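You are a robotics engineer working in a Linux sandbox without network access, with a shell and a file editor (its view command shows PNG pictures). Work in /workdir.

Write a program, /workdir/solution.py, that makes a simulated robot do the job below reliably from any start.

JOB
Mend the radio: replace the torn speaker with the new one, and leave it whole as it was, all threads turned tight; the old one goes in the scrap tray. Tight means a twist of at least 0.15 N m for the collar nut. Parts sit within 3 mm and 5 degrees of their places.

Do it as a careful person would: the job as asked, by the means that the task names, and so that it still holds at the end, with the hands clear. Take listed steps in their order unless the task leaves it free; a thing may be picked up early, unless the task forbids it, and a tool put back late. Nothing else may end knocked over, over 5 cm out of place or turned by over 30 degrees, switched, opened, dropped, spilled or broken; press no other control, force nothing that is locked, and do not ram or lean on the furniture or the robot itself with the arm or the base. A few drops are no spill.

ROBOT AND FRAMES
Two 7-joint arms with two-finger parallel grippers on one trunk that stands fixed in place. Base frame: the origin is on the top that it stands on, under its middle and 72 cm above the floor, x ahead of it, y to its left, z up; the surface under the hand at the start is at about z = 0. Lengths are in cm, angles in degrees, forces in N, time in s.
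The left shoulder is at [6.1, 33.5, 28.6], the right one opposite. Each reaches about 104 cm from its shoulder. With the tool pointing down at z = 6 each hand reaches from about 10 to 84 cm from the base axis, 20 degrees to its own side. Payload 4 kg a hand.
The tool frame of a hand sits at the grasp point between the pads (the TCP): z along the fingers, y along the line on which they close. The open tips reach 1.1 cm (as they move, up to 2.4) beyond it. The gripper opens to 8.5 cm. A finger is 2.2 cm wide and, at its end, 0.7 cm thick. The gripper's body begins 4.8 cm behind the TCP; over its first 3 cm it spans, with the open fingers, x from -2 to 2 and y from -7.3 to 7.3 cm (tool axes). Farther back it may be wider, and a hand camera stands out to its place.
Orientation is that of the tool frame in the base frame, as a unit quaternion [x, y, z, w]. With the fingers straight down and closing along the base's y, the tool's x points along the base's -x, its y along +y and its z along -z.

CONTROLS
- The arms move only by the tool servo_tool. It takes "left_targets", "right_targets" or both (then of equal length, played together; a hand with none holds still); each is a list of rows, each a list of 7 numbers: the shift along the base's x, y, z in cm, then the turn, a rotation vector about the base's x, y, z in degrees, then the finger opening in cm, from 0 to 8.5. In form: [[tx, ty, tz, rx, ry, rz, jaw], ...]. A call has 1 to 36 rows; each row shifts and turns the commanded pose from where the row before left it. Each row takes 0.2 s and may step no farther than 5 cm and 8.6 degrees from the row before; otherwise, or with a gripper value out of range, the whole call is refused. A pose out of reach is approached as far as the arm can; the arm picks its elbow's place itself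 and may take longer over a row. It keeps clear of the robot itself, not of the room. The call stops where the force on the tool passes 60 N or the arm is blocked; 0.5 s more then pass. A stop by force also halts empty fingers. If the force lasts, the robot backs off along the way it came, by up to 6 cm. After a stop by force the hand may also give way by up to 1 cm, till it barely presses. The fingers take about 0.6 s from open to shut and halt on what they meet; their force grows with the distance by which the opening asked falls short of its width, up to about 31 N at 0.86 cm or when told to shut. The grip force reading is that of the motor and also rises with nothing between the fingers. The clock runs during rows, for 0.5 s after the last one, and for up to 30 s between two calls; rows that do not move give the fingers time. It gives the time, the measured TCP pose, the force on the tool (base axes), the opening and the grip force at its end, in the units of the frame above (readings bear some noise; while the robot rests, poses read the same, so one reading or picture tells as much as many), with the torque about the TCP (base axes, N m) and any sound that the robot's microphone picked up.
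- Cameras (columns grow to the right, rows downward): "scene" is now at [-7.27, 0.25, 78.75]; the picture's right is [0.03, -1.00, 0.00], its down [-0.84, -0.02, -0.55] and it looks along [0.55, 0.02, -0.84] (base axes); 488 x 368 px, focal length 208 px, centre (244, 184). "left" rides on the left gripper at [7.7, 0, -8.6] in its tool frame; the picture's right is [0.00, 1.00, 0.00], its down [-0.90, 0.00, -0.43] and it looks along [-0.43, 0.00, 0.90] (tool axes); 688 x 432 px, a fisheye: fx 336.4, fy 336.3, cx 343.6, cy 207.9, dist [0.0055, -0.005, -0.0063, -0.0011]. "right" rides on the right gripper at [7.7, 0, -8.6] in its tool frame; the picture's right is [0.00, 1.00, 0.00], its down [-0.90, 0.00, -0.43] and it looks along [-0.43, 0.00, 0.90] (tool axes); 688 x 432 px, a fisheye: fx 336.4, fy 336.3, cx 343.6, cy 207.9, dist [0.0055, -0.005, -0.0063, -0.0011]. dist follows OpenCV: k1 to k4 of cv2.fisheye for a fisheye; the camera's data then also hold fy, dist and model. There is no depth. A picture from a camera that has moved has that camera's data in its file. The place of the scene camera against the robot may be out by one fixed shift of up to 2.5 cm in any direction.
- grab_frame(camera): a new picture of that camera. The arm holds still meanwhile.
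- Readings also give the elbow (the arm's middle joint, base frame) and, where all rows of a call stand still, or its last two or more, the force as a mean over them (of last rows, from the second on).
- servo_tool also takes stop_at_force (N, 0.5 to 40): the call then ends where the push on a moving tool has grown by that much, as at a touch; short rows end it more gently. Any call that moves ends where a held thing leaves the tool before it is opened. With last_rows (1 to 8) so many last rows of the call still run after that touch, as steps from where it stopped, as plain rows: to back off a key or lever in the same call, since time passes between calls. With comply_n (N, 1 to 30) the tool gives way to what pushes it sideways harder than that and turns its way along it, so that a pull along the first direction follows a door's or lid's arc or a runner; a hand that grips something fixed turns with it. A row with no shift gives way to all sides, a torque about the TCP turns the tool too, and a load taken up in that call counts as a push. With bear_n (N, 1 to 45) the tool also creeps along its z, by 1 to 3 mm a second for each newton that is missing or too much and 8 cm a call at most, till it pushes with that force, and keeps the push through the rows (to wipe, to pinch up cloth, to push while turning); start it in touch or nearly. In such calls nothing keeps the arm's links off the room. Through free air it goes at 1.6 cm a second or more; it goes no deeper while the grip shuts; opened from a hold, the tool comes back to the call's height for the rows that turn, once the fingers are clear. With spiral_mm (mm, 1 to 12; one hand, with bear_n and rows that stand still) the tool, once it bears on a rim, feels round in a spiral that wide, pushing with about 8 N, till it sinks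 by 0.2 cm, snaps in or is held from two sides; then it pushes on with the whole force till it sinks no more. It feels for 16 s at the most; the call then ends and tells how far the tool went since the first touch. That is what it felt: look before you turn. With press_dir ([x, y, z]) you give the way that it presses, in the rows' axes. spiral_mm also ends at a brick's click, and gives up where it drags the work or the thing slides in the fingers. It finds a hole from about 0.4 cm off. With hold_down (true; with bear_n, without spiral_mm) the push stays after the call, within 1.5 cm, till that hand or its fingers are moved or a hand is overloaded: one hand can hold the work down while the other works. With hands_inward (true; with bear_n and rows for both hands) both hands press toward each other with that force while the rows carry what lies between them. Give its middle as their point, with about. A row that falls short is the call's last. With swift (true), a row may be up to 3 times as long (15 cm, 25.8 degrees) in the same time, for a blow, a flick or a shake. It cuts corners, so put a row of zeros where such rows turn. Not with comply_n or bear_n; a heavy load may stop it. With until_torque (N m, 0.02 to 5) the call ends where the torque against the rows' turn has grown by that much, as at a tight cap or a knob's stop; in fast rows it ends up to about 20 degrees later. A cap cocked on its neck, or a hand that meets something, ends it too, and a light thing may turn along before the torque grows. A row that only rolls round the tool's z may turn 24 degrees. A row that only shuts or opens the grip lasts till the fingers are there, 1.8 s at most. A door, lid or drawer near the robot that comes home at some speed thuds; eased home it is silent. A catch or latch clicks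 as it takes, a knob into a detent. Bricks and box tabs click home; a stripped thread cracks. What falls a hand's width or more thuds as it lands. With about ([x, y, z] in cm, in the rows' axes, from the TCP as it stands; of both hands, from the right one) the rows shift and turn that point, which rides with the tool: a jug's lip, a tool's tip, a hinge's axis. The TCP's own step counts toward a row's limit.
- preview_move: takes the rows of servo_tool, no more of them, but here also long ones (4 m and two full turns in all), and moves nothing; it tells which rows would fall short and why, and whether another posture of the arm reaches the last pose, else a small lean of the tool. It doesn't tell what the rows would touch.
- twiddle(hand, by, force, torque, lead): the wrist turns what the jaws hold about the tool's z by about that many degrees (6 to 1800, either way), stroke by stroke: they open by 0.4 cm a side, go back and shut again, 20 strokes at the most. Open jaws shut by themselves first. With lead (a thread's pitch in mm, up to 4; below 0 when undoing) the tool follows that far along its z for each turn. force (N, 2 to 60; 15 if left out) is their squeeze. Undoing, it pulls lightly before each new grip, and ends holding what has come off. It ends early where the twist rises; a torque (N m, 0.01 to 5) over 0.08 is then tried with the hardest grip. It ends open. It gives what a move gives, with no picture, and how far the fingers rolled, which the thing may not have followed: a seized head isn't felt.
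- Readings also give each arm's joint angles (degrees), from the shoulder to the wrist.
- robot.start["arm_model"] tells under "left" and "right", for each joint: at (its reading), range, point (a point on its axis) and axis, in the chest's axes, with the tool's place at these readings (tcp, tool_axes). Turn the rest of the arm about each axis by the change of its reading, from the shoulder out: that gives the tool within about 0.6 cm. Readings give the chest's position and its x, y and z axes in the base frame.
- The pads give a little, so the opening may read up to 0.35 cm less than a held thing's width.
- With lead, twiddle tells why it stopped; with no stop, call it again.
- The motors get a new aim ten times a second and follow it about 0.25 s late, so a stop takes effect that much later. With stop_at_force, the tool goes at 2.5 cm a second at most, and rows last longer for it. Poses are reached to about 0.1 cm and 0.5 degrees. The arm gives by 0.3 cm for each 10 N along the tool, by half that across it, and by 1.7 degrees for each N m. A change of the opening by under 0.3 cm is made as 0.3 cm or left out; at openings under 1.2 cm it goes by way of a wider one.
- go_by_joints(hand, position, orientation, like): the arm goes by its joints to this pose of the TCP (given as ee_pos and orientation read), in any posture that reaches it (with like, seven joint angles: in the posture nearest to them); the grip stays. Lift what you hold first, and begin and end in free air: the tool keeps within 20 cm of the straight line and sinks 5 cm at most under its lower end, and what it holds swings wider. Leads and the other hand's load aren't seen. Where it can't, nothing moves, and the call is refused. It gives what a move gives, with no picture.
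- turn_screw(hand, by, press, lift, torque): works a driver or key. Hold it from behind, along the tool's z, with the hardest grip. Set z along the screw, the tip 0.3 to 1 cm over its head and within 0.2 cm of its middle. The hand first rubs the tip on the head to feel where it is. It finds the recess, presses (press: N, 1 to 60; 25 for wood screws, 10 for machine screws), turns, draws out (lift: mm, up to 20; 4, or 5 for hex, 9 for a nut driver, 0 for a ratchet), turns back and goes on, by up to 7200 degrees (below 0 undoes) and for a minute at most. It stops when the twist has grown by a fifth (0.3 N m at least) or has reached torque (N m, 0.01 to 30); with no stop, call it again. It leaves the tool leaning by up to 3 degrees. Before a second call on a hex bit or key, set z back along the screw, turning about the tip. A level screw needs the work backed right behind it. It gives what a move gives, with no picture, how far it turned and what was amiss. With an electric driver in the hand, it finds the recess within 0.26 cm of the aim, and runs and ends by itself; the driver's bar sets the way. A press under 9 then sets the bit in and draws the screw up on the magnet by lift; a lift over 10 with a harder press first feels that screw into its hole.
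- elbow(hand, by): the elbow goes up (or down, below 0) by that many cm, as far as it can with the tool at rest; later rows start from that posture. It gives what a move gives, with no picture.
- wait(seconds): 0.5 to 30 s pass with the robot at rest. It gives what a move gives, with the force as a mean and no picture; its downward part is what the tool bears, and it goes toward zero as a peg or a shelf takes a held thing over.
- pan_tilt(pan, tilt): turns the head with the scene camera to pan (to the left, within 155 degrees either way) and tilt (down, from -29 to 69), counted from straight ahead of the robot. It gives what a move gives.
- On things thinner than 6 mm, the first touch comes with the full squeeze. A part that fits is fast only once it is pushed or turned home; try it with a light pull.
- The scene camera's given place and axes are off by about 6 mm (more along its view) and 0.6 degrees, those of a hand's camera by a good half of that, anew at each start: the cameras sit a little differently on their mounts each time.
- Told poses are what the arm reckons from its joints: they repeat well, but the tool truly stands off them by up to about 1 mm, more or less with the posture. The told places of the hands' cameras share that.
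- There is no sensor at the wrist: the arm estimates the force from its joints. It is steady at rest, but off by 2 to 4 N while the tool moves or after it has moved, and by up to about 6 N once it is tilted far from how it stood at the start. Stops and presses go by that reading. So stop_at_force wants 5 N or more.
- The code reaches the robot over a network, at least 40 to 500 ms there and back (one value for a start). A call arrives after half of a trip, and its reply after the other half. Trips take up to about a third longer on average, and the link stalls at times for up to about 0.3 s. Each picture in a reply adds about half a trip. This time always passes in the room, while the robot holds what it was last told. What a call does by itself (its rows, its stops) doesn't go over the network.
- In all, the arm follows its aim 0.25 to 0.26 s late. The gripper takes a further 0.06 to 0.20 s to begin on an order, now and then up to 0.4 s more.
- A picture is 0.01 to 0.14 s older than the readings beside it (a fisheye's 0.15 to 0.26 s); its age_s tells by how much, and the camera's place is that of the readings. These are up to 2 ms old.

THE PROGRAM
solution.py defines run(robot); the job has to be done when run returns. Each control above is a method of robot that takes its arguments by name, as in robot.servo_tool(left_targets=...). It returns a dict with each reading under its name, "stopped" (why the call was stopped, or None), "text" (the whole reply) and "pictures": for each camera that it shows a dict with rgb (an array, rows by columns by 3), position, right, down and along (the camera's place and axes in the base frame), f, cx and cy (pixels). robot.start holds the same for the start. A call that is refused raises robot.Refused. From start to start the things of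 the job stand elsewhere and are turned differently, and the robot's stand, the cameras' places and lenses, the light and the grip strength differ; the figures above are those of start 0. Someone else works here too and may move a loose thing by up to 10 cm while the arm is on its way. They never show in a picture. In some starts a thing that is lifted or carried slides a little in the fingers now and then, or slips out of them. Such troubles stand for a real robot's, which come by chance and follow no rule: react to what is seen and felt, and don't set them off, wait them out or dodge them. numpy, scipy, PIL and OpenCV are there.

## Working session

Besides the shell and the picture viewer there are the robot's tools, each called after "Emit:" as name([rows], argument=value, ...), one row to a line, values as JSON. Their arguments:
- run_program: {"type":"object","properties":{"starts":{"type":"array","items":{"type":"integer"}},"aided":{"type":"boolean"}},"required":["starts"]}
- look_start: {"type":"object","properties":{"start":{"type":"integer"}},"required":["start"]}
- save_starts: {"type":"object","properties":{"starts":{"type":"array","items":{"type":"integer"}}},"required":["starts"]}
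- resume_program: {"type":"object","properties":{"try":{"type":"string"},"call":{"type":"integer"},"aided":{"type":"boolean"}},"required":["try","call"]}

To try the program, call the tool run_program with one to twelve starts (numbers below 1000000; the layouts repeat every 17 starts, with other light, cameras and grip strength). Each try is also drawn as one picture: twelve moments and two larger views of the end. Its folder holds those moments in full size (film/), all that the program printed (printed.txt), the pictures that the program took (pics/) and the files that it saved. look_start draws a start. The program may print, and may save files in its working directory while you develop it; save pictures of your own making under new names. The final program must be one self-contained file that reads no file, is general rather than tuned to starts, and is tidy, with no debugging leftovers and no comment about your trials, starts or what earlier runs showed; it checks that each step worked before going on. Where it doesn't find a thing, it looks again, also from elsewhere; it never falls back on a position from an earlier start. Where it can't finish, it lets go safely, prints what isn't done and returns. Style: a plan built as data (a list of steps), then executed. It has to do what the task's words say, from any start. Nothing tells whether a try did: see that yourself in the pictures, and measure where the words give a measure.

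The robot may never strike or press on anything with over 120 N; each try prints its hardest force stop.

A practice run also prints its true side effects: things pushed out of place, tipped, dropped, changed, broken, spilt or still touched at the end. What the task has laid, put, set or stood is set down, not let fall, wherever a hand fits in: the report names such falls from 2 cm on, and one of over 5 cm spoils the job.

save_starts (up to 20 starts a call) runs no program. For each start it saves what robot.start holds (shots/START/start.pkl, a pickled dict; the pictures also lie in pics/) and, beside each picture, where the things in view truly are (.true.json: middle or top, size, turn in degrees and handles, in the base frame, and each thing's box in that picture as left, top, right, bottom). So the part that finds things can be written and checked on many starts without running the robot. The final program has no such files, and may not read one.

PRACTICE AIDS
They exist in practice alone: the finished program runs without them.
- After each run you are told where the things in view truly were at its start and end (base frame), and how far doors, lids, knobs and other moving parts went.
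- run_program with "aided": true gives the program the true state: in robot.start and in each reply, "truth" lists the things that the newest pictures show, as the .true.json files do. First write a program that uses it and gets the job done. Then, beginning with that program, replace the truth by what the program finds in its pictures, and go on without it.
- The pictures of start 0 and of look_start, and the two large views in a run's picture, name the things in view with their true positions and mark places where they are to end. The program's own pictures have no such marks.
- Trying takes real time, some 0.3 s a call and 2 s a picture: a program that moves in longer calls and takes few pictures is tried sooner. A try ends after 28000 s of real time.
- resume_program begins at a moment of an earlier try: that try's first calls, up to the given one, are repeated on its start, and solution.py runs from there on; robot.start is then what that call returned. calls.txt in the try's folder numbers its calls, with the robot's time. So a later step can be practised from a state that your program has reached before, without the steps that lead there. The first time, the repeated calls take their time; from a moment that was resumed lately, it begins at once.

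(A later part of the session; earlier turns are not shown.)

```bash
cd /workdir && ls runs/017_start1 runs/017_start1/film | head -50; cat runs/017_start1/printed.txt; sed -n '1,400p' runs/017_start1/log.txt | grep -n "" | sed -n '130,290p' | cut -c1-230
```

```text
runs/017_start1:
calls.txt
film
film.png
log.txt
pics
printed.txt
solution.py

runs/017_start1/film:
00_0s.png
01_38s.png
02_60s.png
03_96s.png
04_150s.png
05_191s.png
06_277s.png
07_343s.png
08_472s.png
09_649s.png
10_724s.png
11_832s.png
[172@333] let_go_of_radio : the left arm didn't get there (out of reach)
[444@763] let_go_of_radio : the left arm didn't get there (out of reach)
[487@832] The radio is mended.
130:  # 81 130 r servo 1 [ 0.01  0.05 -0.02  0.41]  -> [39.39, 11.55, 9.09] [-165.1    0.1    0.2] F [0.2, 0.5, 0.2] Tz -0.04 gap 3.52 0.0 J7 -6.6  
131:  # 82 131 r servo 1 [0. 0. 0. 0.]  -> [39.42, 11.39, 9.11] [-164.8    0.     0. ] F [-0.9, -3.5, 2.7] Tz 0.01 gap 2.52 38.3 J7 -6.0  
132:  # 83 135 r servo 10 [  0.     0.     0.07 240.  ]  -> [39.44, 11.38, 9.17] [75.5  0.1 -0.2] F [0.3, -5.0, -0.7] Tz -0.04 gap 2.52 37.9 J7 160.1  
133:  # 84 140 r servo 12 [   0.      0.      0.   -240.23]  -> [39.41, 11.62, 9.15] [-165.4    0.    -0.3] F [1.4, 0.1, 0.8] Tz 0.11 gap 3.52 0.0 J7 -1.9  
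134:  # 85 141 r servo 1 [-0.05 -0.1  -0.03  0.64]  -> [39.34, 11.52, 9.22] [-164.5    0.1    0.5] F [3.9, 2.1, -1.0] Tz 0.07 gap 3.52 0.0 J7 -1.8  
135:  # 86 142 r servo 1 [0. 0. 0. 0.]  -> [39.36, 11.41, 9.17] [-164.5    0.     0.6] F [1.9, -1.1, -2.6] Tz 0.12 gap 2.52 37.6 J7 -1.7  
136:  # 87 145 r servo 10 [  0.     0.     0.07 240.  ]  -> [39.46, 11.41, 9.25] [75.6 -0.1  0.2] F [-1.8, -3.5, -0.8] Tz 0.0 gap 2.52 37.8 J7 156.3  
137:  # 88 150 r servo 12 [   0.      0.      0.   -240.39]  -> [39.38, 11.52, 9.22] [-164.9   -0.     0.2] F [1.2, 1.9, 1.8] Tz -0.09 gap 3.52 0.0 J7 -5.7  
138:  # 89 151 r servo 1 [-0.02  0.   -0.04  0.17]  -> [39.38, 11.52, 9.21] [-164.5   -0.     0.3] F [0.7, 1.1, 1.5] Tz -0.09 gap 3.52 0.1 J7 -5.5  
139:  # 90 152 r servo 1 [0. 0. 0. 0.]  -> [39.4, 11.38, 9.25] [-164.6    0.1    0. ] F [-0.1, -1.2, -0.2] Tz -0.11 gap 2.52 37.8 J7 -5.1  
140:  # 91 156 r servo 10 [  0.     0.     0.07 240.  ]  -> [39.43, 11.36, 9.35] [75.5 -0.2  0. ] F [1.0, -1.4, -1.6] Tz -0.07 gap 2.52 37.8 J7 156.5  
141:  # 92 160 r servo 12 [   0.      0.      0.   -240.23]  -> [39.38, 11.46, 9.35] [-165.1    0.1   -0.1] F [1.2, 0.4, -0.5] Tz 0.0 gap 3.52 0.1 J7 -6.5  
142:  # 93 161 r servo 1 [-0.02  0.06 -0.1   0.3 ]  -> [39.37, 11.5, 9.16] [-164.4    0.1    0. ] F [2.8, 1.9, 0.5] Tz 0.03 gap 3.52 0.0 J7 -6.0  
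143:  # 94 162 r servo 1 [0. 0. 0. 0.]  -> [39.39, 11.37, 9.21] [-164.5    0.1    0.1] F [1.4, -0.6, 1.3] Tz 0.0 gap 2.52 38.3 J7 -6.1  
144:  # 95 165 r servo 10 [  0.     0.     0.07 240.  ]  -> [39.43, 11.37, 9.31] [75.5 -0.1 -0.2] F [2.9, -3.0, -1.5] Tz -0.09 gap 2.52 37.6 J7 159.9  
145:  # 96 170 r servo 12 [   0.      0.      0.   -240.23]  -> [39.29, 11.51, 9.33] [-164.9   -0.     0.1] F [1.4, -0.6, 1.4] Tz 0.0 gap 3.52 0.1 J7 -2.9  
146:  # 97 170 r servo 1 [ 0.07  0.01 -0.01  0.17]  -> [39.42, 11.53, 9.33] [-164.7   -0.     0.1] F [0.9, 0.7, 0.0] Tz -0.01 gap 3.52 0.1 J7 -2.7  
147:  # 98 171 r servo 1 [0. 0. 0. 0.]  -> [39.49, 11.4, 9.34] [-164.8   -0.2    0.3] F [2.6, -0.7, -0.6] Tz -0.04 gap 2.52 37.9 J7 -2.8  
148:  # 99 175 r servo 10 [  0.     0.     0.07 240.  ]  -> [39.39, 11.3, 9.43] [75.3  0.1 -0.2] F [-2.1, -5.0, -0.6] Tz 0.0 gap 2.52 38.0 J7 156.2  
149:  # 100 180 r servo 12 [   0.      0.      0.   -240.07]  -> [39.38, 11.55, 9.43] [-164.6   -0.1   -0.2] F [2.9, 0.8, -0.6] Tz 0.02 gap 3.52 0.1 J7 -4.9  
150:  # 101 181 r servo 1 [-0.02 -0.03 -0.05 -0.17]  -> [39.35, 11.53, 9.31] [-164.6   -0.2    0.3] F [1.5, 1.8, 0.1] Tz 0.05 gap 3.52 0.1 J7 -5.4  
151:  # 102 182 r servo 1 [0. 0. 0. 0.]  -> [39.41, 11.4, 9.33] [-164.7   -0.2    0.6] F [0.7, 0.3, 0.8] Tz 0.0 gap 2.52 37.2 J7 -5.4  
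152:  # 103 186 r servo 10 [  0.     0.     0.07 240.  ]  -> [39.43, 11.36, 9.42] [75.3  0.   0.2] F [-1.7, -5.0, 0.2] Tz -0.09 gap 2.52 37.3 J7 156.4  
153:  # 104 191 r servo 12 [   0.      0.      0.   -240.07]  -> [39.37, 11.5, 9.5] [-164.8   -0.     0.1] F [1.8, 0.6, 0.3] Tz -0.1 gap 3.52 0.1 J7 -5.2  
154:  # 105 191 r servo 1 [-0.01  0.02 -0.05  0.06]  -> [39.4, 11.5, 9.41] [-164.8    0.1    0.1] F [2.9, 0.5, 0.5] Tz -0.1 gap 3.52 0.1 J7 -5.2  
155:  # 106 193 r servo 1 [0. 0. 0. 0.]  -> [39.4, 11.4, 9.44] [-164.8    0.1    0.2] F [2.1, -0.9, 2.1] Tz -0.14 gap 2.52 37.3 J7 -5.2  
156:  # 107 196 r servo 10 [  0.     0.     0.07 240.  ]  -> [39.48, 11.39, 9.56] [75.5 -0.1  0.1] F [-0.9, -4.5, -1.4] Tz 0.07 gap 2.52 38.0 J7 156.7  
157:  # 108 197 r servo 2 [0.  0.  0.4 0. ]  -> [39.39, 11.5, 9.87] [75.2 -0.1  0.1] F [2.0, 2.2, -0.1] Tz 0.0 gap 2.52 37.9 J7 156.4  
158:  # 109 198 r servo 1 [ 0.   0.  -0.4  0. ]  -> [39.44, 11.47, 9.69] [75.2  0.   0. ] F [0.6, 1.4, 4.6] Tz 0.1 gap 2.52 38.0 J7 156.4  
159:  # 110 200 r servo 5 [0.  0.  1.2 0. ]  -> [39.37, 11.54, 10.75] [75.2 -0.1  0.1] F [0.5, 0.0, -2.5] Tz 0.0 gap 2.52 37.6 J7 156.7  
160:> set_down near nut
161:  # 111 201 r servo 2 [0.  0.  1.8 0. ]  -> [39.31, 11.56, 12.5] [75.2 -0.1  0.1] F [1.2, 1.4, -1.9] Tz 0.02 gap 2.52 37.6 J7 157.4  
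162:  # 112 204 r servo 12 [ -8.82  -8.47  -7.45 -89.98]  -> [30.55, 3.0, 5.02] [-14.6   0.1   0.1] F [1.7, 0.2, -0.1] Tz 0.01 gap 2.52 37.7 J7 50.3  
163:  # 113 205 r servo 5 [-0.06  0.09 -1.37  0.  ] {'stop_at_force': 7} -> [30.51, 3.11, 3.86] [-14.5   0.1   0.2] F [1.6, 0.6, 3.5] Tz 0.01 gap 2.52 37.9 J7 49.7  
164:  # 114 206 r servo 1 [0. 0. 0. 0.]  -> [30.49, 3.11, 3.75] [-14.5   0.1   0.2] F [1.7, 1.0, 1.6] Tz 0.04 gap 3.72 0.0 J7 49.6  
165:  # 115 208 r servo 5 [0.   0.   9.95 0.  ]  -> [30.51, 3.13, 13.68] [-14.5   0.1   0.2] F [2.5, 0.2, -0.6] Tz 0.05 gap 3.72 0.1 J7 55.3  
166:> find near nut
167:  # 116 209 r servo 3 [ 3.48 -0.04  0.02 14.48]  -> [33.97, 3.13, 13.67] [-0.1  0.   0. ] F [-0.2, 0.2, -0.5] Tz -0.05 gap 8.52 0.1 J7 74.2  
168:  # 117 PIC right
169:        TRUE collar nut (30.5, 3.1, 1.8) 61.0 0
170:      = detect NUT_TOP [(array([ 30.51,   3.24,   2.4 , -14.77,   0.  ,   0.  ]), np.float64(0.9)), (array([ 37.54,   9.91,   2.4 , -14.77,   0.  ,   0.  ]), np.float64(0.4))]
171:      = detect NUT_BODY [(array([ 30.49,   3.25,   2.4 , -14.77,   0.  ,   0.  ]), np.float64(0.675)), (array([ 37.64,   9.86,   2.4 , -14.77,   0.  ,   0.  ]), np.float64(0.3))]
172:> take_off far nut
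173:> find_radio
174:  # 118 211 r servo 6 [11.48 11.02  2.53  0.34]  -> [45.47, 14.07, 16.19] [ 0.3  0.  -0.2] F [0.1, 1.8, -1.2] Tz 0.02 gap 8.52 0.1 J7 98.4  
175:  # 119 PIC right
176:      = fit FRONT (array([42.02, 17.11,  6.2 ,  0.21,  0.  ,  0.  ]), np.float64(0.8238636363636364))
177:> unscrew far nut
178:> grasp far nut
179:  # 120 216 r servo 21 [  -0.83   -2.55   -2.49 -165.13]  -> [44.6, 11.63, 13.71] [-164.9    0.    -0.1] F [1.7, 1.7, 0.5] Tz 0.04 gap 3.72 0.1 J7 -62.6  
180:  # 121 217 r servo 3 [ 0.04 -0.11 -3.09  0.15]  -> [44.64, 11.49, 10.6] [-164.7   -0.1   -0.1] F [1.6, 1.0, 0.7] Tz 0.05 gap 3.72 0.0 J7 -63.4  
181:  # 122 218 r servo 4 [-0.    0.03 -1.75  0.  ] {'stop_at_force': 9} -> [44.69, 11.5, 8.87] [-164.7   -0.1   -0.1] F [0.2, 0.0, 2.1] Tz 0.11 gap 3.72 0.1 J7 -63.9  
182:  # 123 219 r servo 1 [-0.05  0.02 -0.02 -0.07]  -> [44.62, 11.53, 8.84] [-164.7   -0.     0.3] F [0.6, 1.2, 1.4] Tz 0.07 gap 3.72 0.1 J7 -63.9  
183:  # 124 220 r servo 1 [0. 0. 0. 0.]  -> [44.64, 11.39, 8.85] [-164.8   -0.2    0.4] F [1.3, -3.2, 3.1] Tz 0.03 gap 2.52 37.3 J7 -63.9  
184:  # 125 225 r servo 10 [  0.     0.     0.07 240.  ]  -> [44.64, 11.34, 8.93] [75.1  0.2  0.1] F [0.7, -2.6, 0.2] Tz -0.09 gap 2.52 38.5 J7 165.3  
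185:  # 126 230 r servo 11 [   0.      0.      0.   -239.92]  -> [44.67, 11.59, 9.03] [-164.6    0.3    0.3] F [1.8, 0.1, -0.2] Tz 0.04 gap 3.52 0.0 J7 2.9  
186:  # 127 231 r servo 1 [-0.03 -0.07 -0.11 -0.19]  -> [44.57, 11.43, 8.88] [-165.1   -0.3    0.2] F [0.7, 1.9, -0.2] Tz 0.05 gap 3.52 0.1 J7 2.6  
187:  # 128 232 r servo 1 [0. 0. 0. 0.]  -> [44.6, 11.39, 8.81] [-165.1   -0.3    0.3] F [1.4, -0.9, -0.1] Tz 0.04 gap 2.52 37.9 J7 2.7  
188:  # 129 235 r servo 10 [  0.     0.     0.07 240.  ]  -> [44.63, 11.39, 8.91] [75.  -0.2 -0.1] F [-2.7, -1.3, 0.5] Tz 0.04 gap 2.52 37.9 J7 164.8  
189:  # 130 239 r servo 11 [   0.      0.      0.   -239.83]  -> [44.56, 11.47, 8.93] [-164.6   -0.2    0.3] F [0.6, 1.7, 0.4] Tz -0.01 gap 3.52 0.1 J7 3.1  
190:  # 131 240 r servo 1 [ 0.08  0.05  0.05 -0.19]  -> [44.67, 11.55, 9.05] [-165.1   -0.1   -0.2] F [2.1, 0.4, -1.4] Tz -0.05 gap 3.52 0.1 J7 2.9  
191:  # 132 241 r servo 1 [0. 0. 0. 0.]  -> [44.74, 11.41, 9.02] [-165.2   -0.1   -0.1] F [1.2, -0.6, 1.6] Tz -0.03 gap 2.52 37.1 J7 2.9  
192:  # 133 245 r servo 10 [  0.     0.     0.07 240.  ]  -> [44.66, 11.27, 9.1] [75.3  0.  -0.4] F [-6.4, -6.8, 0.5] Tz 0.0 gap 2.52 37.5 J7 165.1  
193:  # 134 250 r servo 12 [   0.      0.      0.   -240.08]  -> [44.65, 11.54, 9.13] [-165.1   -0.1   -0.5] F [1.4, 0.3, -0.4] Tz 0.06 gap 3.52 0.1 J7 -5.3  
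194:  # 135 251 r servo 1 [-0.01 -0.02 -0.08  0.27]  -> [44.68, 11.52, 9.0] [-164.9    0.     0. ] F [1.0, 0.2, -0.7] Tz 0.04 gap 3.52 0.1 J7 -5.8  
195:  # 136 252 r servo 1 [0. 0. 0. 0.]  -> [44.71, 11.4, 9.03] [-165.1   -0.1    0.2] F [1.9, -1.7, 1.4] Tz 0.0 gap 2.52 38.3 J7 -5.9  
196:  # 137 256 r servo 10 [  0.     0.     0.07 240.  ]  -> [44.69, 11.34, 9.13] [75.4 -0.1  0.2] F [-1.7, -4.1, -0.2] Tz 0.07 gap 2.52 37.3 J7 165.9  
197:  # 138 261 r servo 12 [   0.      0.      0.   -240.15]  -> [44.65, 11.56, 9.11] [-165.1    0.    -0.1] F [1.3, -1.1, -0.4] Tz -0.03 gap 3.52 0.1 J7 -4.3  
198:  # 139 262 r servo 1 [-0.01 -0.04  0.01  0.28]  -> [44.66, 11.52, 9.06] [-164.8    0.     0. ] F [1.8, -1.2, 0.3] Tz -0.07 gap 3.52 0.0 J7 -4.1  
199:  # 140 263 r servo 1 [0. 0. 0. 0.]  -> [44.67, 11.4, 9.08] [-164.8   -0.     0.1] F [0.7, 0.2, -1.2] Tz -0.08 gap 2.52 38.1 J7 -3.9  
200:  # 141 267 r servo 10 [  0.     0.     0.07 240.  ]  -> [44.71, 11.37, 9.16] [75.6 -0.1  0.2] F [1.8, -2.0, -0.5] Tz 0.04 gap 2.52 37.9 J7 166.1  
201:  # 142 271 r servo 12 [   0.     0.     0.  -240.4]  -> [44.66, 11.48, 9.24] [-164.9    0.     0. ] F [2.4, 2.5, 1.4] Tz 0.01 gap 3.52 0.0 J7 -4.3  
202:  # 143 272 r servo 1 [-0.02  0.04 -0.06  0.15]  -> [44.66, 11.47, 9.16] [-164.7    0.     0. ] F [2.1, 1.3, 1.7] Tz 0.04 gap 3.52 0.1 J7 -4.1  
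203:  # 144 273 r servo 1 [0. 0. 0. 0.]  -> [44.67, 11.39, 9.14] [-164.7   -0.     0.1] F [1.5, 0.6, 1.0] Tz 0.02 gap 2.52 37.9 J7 -4.1  
204:  # 145 277 r servo 10 [  0.     0.     0.07 240.  ]  -> [44.67, 11.39, 9.23] [75.  -0.1 -0.1] F [3.7, -2.1, 0.9] Tz 0.03 gap 2.52 37.4 J7 165.4  
205:  # 146 281 r servo 11 [   0.      0.      0.   -239.83]  -> [44.59, 11.55, 9.29] [-164.5    0.1    0.2] F [-0.1, 1.2, -0.5] Tz 0.01 gap 3.52 0.0 J7 3.3  
206:  # 147 282 r servo 1 [ 0.05 -0.03 -0.04 -0.3 ]  -> [44.61, 11.51, 9.29] [-164.9    0.1    0.4] F [0.8, 1.4, -0.6] Tz 0.05 gap 3.52 0.1 J7 2.9  
207:  # 148 283 r servo 1 [0. 0. 0. 0.]  -> [44.81, 11.41, 9.19] [-164.9   -0.1   -0.1] F [4.1, 2.2, -0.2] Tz 0.03 gap 2.52 38.2 J7 3.5  
208:  # 149 286 r servo 10 [  0.     0.     0.07 240.  ]  -> [44.69, 11.25, 9.28] [75.3  0.1  0.1] F [-4.4, -4.1, 0.6] Tz 0.01 gap 2.52 37.8 J7 165.8  
209:  # 150 292 r servo 12 [   0.      0.      0.   -240.08]  -> [44.69, 11.45, 9.32] [-165.2   -0.1   -0. ] F [0.9, 0.5, -1.6] Tz -0.02 gap 3.52 0.1 J7 -4.6  
210:  # 151 292 r servo 1 [-0.05  0.07 -0.    0.4 ]  -> [44.65, 11.56, 9.36] [-164.9   -0.1    0.1] F [1.3, -1.3, 0.8] Tz -0.06 gap 3.52 0.1 J7 -4.5  
211:  # 152 293 r servo 1 [0. 0. 0. 0.]  -> [44.72, 11.4, 9.35] [-165.1   -0.2    0.3] F [1.6, -1.8, 0.5] Tz -0.08 gap 2.52 37.3 J7 -4.6  
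212:  # 153 297 r servo 10 [  0.     0.     0.07 240.  ]  -> [44.71, 11.38, 9.42] [75.5  0.2 -0.1] F [1.3, -5.6, -0.1] Tz 0.0 gap 2.52 37.0 J7 166.0  
213:  # 154 302 r servo 12 [   0.      0.      0.   -240.24]  -> [44.66, 11.51, 9.52] [-165.1    0.    -0.1] F [2.5, 1.4, -2.2] Tz -0.02 gap 3.52 0.0 J7 -5.3  
214:  # 155 303 r servo 1 [-0.02  0.01 -0.14  0.28]  -> [44.58, 11.51, 9.25] [-164.7   -0.1   -0. ] F [0.4, 1.7, 1.9] Tz -0.07 gap 3.52 0.1 J7 -5.1  
215:  # 156 304 r servo 1 [0. 0. 0. 0.]  -> [44.66, 11.39, 9.32] [-164.8   -0.     0.2] F [1.6, -1.2, 1.5] Tz -0.09 gap 2.52 37.3 J7 -5.2  
216:  # 157 308 r servo 10 [  0.     0.     0.07 240.  ]  -> [44.71, 11.41, 9.42] [75.3  0.   0. ] F [1.9, -3.0, -0.7] Tz -0.15 gap 2.52 38.1 J7 165.8  
217:  # 158 312 r servo 12 [   0.      0.      0.   -240.08]  -> [44.6, 11.56, 9.43] [-164.7   -0.     0.1] F [1.8, 1.9, -0.4] Tz 0.13 gap 3.52 0.0 J7 -3.2  
218:  # 159 313 r servo 1 [ 0.04 -0.04  0.02 -0.07]  -> [44.61, 11.55, 9.43] [-164.6   -0.     0.2] F [1.9, 2.0, -0.3] Tz 0.12 gap 3.52 0.0 J7 -3.1  
219:  # 160 314 r servo 1 [0. 0. 0. 0.]  -> [44.62, 11.41, 9.46] [-164.6   -0.1    0.2] F [-0.5, -0.3, 0.1] Tz 0.14 gap 2.52 37.7 J7 -3.0  
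220:  # 161 318 r servo 10 [  0.     0.     0.07 240.  ]  -> [44.7, 11.49, 9.49] [75.  -0.2 -0.1] F [1.5, 0.4, 0.7] Tz -0.12 gap 2.52 37.9 J7 165.3  
221:  # 162 319 r servo 2 [0.  0.  0.4 0. ]  -> [44.62, 11.5, 9.92] [75.  -0.2  0. ] F [1.4, 0.5, -0.5] Tz -0.23 gap 2.52 37.8 J7 165.3  
222:  # 163 320 r servo 1 [ 0.   0.  -0.4  0. ]  -> [44.68, 11.48, 9.51] [74.9 -0.1 -0.1] F [3.5, 0.7, 1.9] Tz -0.1 gap 2.52 38.1 J7 165.2  
223:  # 164 321 r servo 5 [0.  0.  1.2 0. ]  -> [44.64, 11.5, 10.77] [75.  -0.1 -0.1] F [1.4, 0.4, -1.8] Tz -0.22 gap 2.52 37.7 J7 165.6  
224:> set_down far nut
225:  # 165 322 r servo 2 [0.   0.   1.78 0.  ]  -> [44.61, 11.47, 12.47] [75.  -0.1 -0.1] F [2.3, 1.0, -0.8] Tz -0.18 gap 2.52 37.8 J7 166.3  
226:  # 166 325 r servo 12 [ -8.52 -12.38  -7.42 -89.83]  -> [36.1, -0.89, 5.07] [-14.6   0.2   0.3] F [1.6, -0.8, 0.9] Tz 0.02 gap 2.52 38.4 J7 59.4  
227:  # 167 327 r servo 5 [-0.01 -0.02 -1.42  0.  ] {'stop_at_force': 7} -> [36.11, -0.95, 3.89] [-14.6   0.    0.2] F [0.7, -0.1, 5.8] Tz 0.2 gap 2.52 38.0 J7 58.8  
228:  # 168 328 r servo 1 [0. 0. 0. 0.]  -> [36.1, -0.95, 3.91] [-14.6   0.1   0.2] F [0.1, 0.9, 1.9] Tz 0.18 gap 3.72 0.1 J7 58.9  
229:  # 169 330 r servo 5 [0.   0.   9.79 0.  ]  -> [36.11, -0.91, 13.49] [-14.6   0.2   0.3] F [1.6, -0.3, 0.7] Tz -0.07 gap 3.72 0.0 J7 64.6  
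230:> find far nut
231:  # 170 331 r servo 3 [ 3.48 -0.    0.21 14.59]  -> [39.59, -0.93, 13.68] [-0.2  0.   0. ] F [1.0, 1.9, 1.2] Tz -0.07 gap 8.52 0.0 J7 83.3  
232:  # 171 PIC right
233:        TRUE radio front (42.1, 16.9, 6.5) -90.0 0
234:        TRUE collar nut (36.1, -1.0, 1.8) 61.0 0
235:      = detect NUT_TOP [(array([ 36.02,  -0.8 ,   2.4 , -14.79,   0.  ,   0.  ]), np.float64(1.0)), (array([ 30.51,   3.2 ,   2.4 , -14.79,   0.  ,   0.  ]), np.float64(0.9))]
236:      = detect NUT_BODY [(array([ 36.07,  -0.79,   2.4 , -14.79,   0.  ,   0.  ]), np.float64(0.825)), (array([ 30.28,  10.3 ,   2.4 , -14.79,   0.  ,   0.  ]), np.float64(0.275))]
237:  # 172 333 l servo 4 [0.   0.   7.31 0.  ]  -> [41.93, 22.7, 14.98] [-90.2 -39.9   0.4] F [-0.5, 2.0, -0.3] Tz -0.09 gap 0.0 26.9 J7 -53.7  
238:PRINT let_go_of_radio : the left arm didn't get there (out of reach)
239:  # 173 334 l servo 1 [0.   0.   1.02 0.  ]  -> [41.93, 22.81, 16.03] [-90.2 -39.9   0.4] F [0.2, 1.4, 0.5] Tz -0.08 gap 0.0 27.0 J7 -54.5  
240:  # 174 336 l servo 10 [-1.93 21.19  8.97 60.07]  -> [40.01, 44.0, 24.99] [-29.9  -0.2  -0.2] F [-0.2, -0.5, 1.2] Tz 0.09 gap 8.52 0.2 J7 -133.2  
241:> take_off front
242:> find_radio
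243:  # 175 338 r servo 6 [ 5.95 18.04  2.53  0.56]  -> [45.47, 17.16, 16.16] [ 0.2  0.  -0.5] F [2.1, -0.9, 1.6] Tz -0.01 gap 8.52 0.1 J7 100.8  
244:  # 176 PIC right
245:        TRUE radio knob (30.5, 10.1, 2.2) -91.0 0
246:        TRUE radio knob (42.1, 1.6, 2.2) -90.0 0
247:      = fit FRONT (array([42.03, 17.11,  6.2 ,  0.67,  0.  ,  0.  ]), np.float64(0.7571428571428571))
248:> grasp front
249:  # 177 339 r servo 2 [-3.42 -1.25 -2.46  0.44]  -> [42.13, 15.85, 13.77] [ 1.  -0.5  0.1] F [3.2, 1.2, 1.8] Tz 0.08 gap 3.08 0.1 J7 93.0  
250:  # 178 340 r servo 3 [-0.08  0.06 -2.95 -0.36]  -> [42.0, 15.91, 10.82] [0.5 0.3 0.1] F [1.5, 1.9, 2.5] Tz -0.06 gap 3.08 0.0 J7 91.8  
251:  # 179 342 r servo 5 [ 0.05  0.   -2.02  0.  ] {'stop_at_force': 9} -> [42.07, 15.95, 8.75] [0.5 0.3 0.1] F [0.5, 2.3, 1.7] Tz 0.05 gap 3.08 0.1 J7 91.3  
252:  # 180 343 r servo 1 [-0.02 -0.04  0.05  0.21]  -> [42.04, 15.97, 8.85] [0.5 0.3 0.1] F [1.7, 1.6, 0.4] Tz 0.0 gap 3.08 0.1 J7 91.3  
253:  # 181 344 r servo 1 [0. 0. 0. 0.]  -> [42.07, 15.87, 8.84] [0.5 0.3 0. ] F [0.9, 2.0, -0.8] Tz 0.0 gap 1.8 38.0 J7 91.3  
254:  # 182 345 r servo 5 [0.  0.  1.2 0. ]  -> [42.02, 15.87, 10.05] [0.5 0.3 0.1] F [1.7, 1.9, -1.9] Tz -0.12 gap 1.8 38.3 J7 91.6  
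255:> set_down front
256:  # 183 346 r servo 4 [0.   0.   3.25 0.  ]  -> [42.06, 15.9, 13.32] [0.5 0.3 0.1] F [0.9, -1.4, -0.7] Tz -0.11 gap 1.8 37.5 J7 92.8  
257:  # 184 349 r servo 8 [-13.58   5.85  -7.52   0.21]  -> [28.48, 21.75, 5.77] [ 0.9 -0.   0.2] F [0.8, 1.3, 0.4] Tz 0.05 gap 1.8 37.6 J7 74.1  
258:  # 185 350 r servo 5 [-0.    0.   -1.37  0.  ] {'stop_at_force': 7} -> [28.47, 21.78, 4.67] [ 0.9 -0.2  0.1] F [0.6, -1.1, 4.7] Tz 0.14 gap 1.8 38.0 J7 73.8  
259:  # 186 352 r servo 1 [0. 0. 0. 0.]  -> [28.46, 21.78, 4.66] [ 1.  -0.   0.1] F [1.4, -0.5, 1.1] Tz 0.09 gap 3.0 0.0 J7 74.0  
260:  # 187 354 r servo 5 [0.   0.   9.04 0.  ]  -> [28.47, 21.78, 13.54] [ 1.  -0.   0.2] F [3.0, -0.5, -1.8] Tz -0.13 gap 3.0 0.2 J7 77.0  
261:> find front
262:  # 188 355 r servo 2 [ 3.49  1.17  0.16 -1.03]  -> [31.95, 22.93, 13.67] [ 0.  -0.3 -0.3] F [1.7, -0.6, 0.5] Tz 0.03 gap 8.52 0.0 J7 82.7  
263:  # 189 PIC right
264:        TRUE speaker ring (42.1, 20.9, 5.1) -90.0 0
265:        TRUE radio front (28.4, 23.0, 2.3) -89.0 0
266:        TRUE torn speaker (42.0, 20.9, 3.7) -90.0 0
267:      = detect FRONT [(array([28.4 , 23.1 ,  2.  ,  1.21,  0.  ,  0.  ]), np.float64(0.8714285714285714)), (array([28.32, 27.  ,  2.  ,  1.25,  0.  ,  0.  ]), np.float64(0.3693181818181818))]
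268:> take_off ring
269:> find_radio
270:  # 190 357 r servo 5 [13.58 -5.78  2.53  0.67]  -> [45.6, 17.15, 16.17] [0.6 0.1 0. ] F [0.3, 0.5, 0.2] Tz -0.13 gap 8.52 0.0 J7 101.4  
271:  # 191 PIC right
272:      = fit CASE (array([42.02, 17.12,  5.8 ,  0.6 ,  0.  ,  0.  ]), np.float64(0.8297872340425532))
273:> grasp ring
274:  # 192 358 r servo 2 [-3.62  3.97 -2.47  0.03]  -> [41.94, 21.16, 13.71] [ 0.6  0.  -0.2] F [2.4, 0.3, 1.2] Tz -0.02 gap 7.04 0.0 J7 97.8  
275:  # 193 360 r servo 4 [ 0.04 -0.04 -4.89  0.03]  -> [41.98, 21.11, 8.81] [0.6 0.2 0.5] F [1.4, 0.6, 0.5] Tz -0.01 gap 7.04 0.1 J7 95.7  
276:  # 194 361 r servo 5 [-0.    0.01 -2.11  0.  ] {'stop_at_force': 9} -> [41.9, 21.12, 6.78] [0.6 0.1 0.5] F [2.5, 1.3, 3.4] Tz 0.03 gap 7.04 0.2 J7 94.9  
277:  # 195 362 r servo 1 [ 0.08  0.   -0.08  0.03]  -> [42.01, 21.18, 6.81] [0.6 0.1 0.3] F [1.3, -1.3, 5.8] Tz 0.03 gap 7.04 0.3 J7 95.3  
278:  # 196 364 r servo 1 [0. 0. 0. 0.]  -> [42.06, 21.14, 6.84] [ 0.6 -0.2  0.3] F [2.8, 1.0, 3.6] Tz -0.03 gap 5.8 37.9 J7 95.0  
279:  # 197 365 r servo 5 [0.  0.  1.2 0. ]  -> [42.05, 21.11, 7.9] [ 0.7 -0.1 -0. ] F [0.8, -0.2, -1.9] Tz -0.24 gap 5.8 37.3 J7 95.4  
280:> set_down ring
281:  # 198 367 r servo 5 [0.  0.  4.1 0. ]  -> [42.0, 21.1, 11.94] [ 0.7 -0.1 -0. ] F [0.2, 0.2, -0.9] Tz -0.07 gap 5.8 37.9 J7 97.0  
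282:  # 199 370 r servo 11 [  7.69 -20.4   -7.44 -15.08]  -> [49.72, 0.74, 4.49] [-14.4   0.2  -0.3] F [0.8, -0.4, 0.9] Tz 0.05 gap 5.8 37.4 J7 83.3  
283:  # 200 371 r servo 5 [-0.03 -0.04 -1.39  0.  ] {'stop_at_force': 7} -> [49.67, 0.72, 3.52] [-14.4   0.2  -0.3] F [1.7, 2.4, 2.5] Tz 0.1 gap 5.8 37.4 J7 82.9  STOP stopped in row 5 (right hand): the force on the tool changed b
284:  # 201 372 r servo 1 [0. 0. 0. 0.]  -> [49.67, 0.72, 3.51] [-14.4   0.2  -0.3] F [1.5, 2.7, 1.7] Tz 0.11 gap 7.0 0.0 J7 82.9  
285:  # 202 374 r servo 6 [ 0.    0.   10.19  0.  ]  -> [49.69, 0.67, 13.71] [-14.4   0.2  -0.1] F [2.3, 0.1, -2.3] Tz -0.07 gap 7.0 0.1 J7 86.8  
286:> find ring
287:  # 203 375 r servo 3 [ 3.5   0.03 -0.01 14.36]  -> [53.19, 0.73, 13.68] [ 0.2 -0.1 -0. ] F [0.9, -0.2, -0.2] Tz 0.0 gap 8.48 0.0 J7 106.4  
288:  # 204 PIC right
289:        TRUE speaker ring (49.6, 0.7, 1.7) -104.0 0
290:        TRUE torn speaker (42.0, 21.0, 3.7) -89.0 0
```

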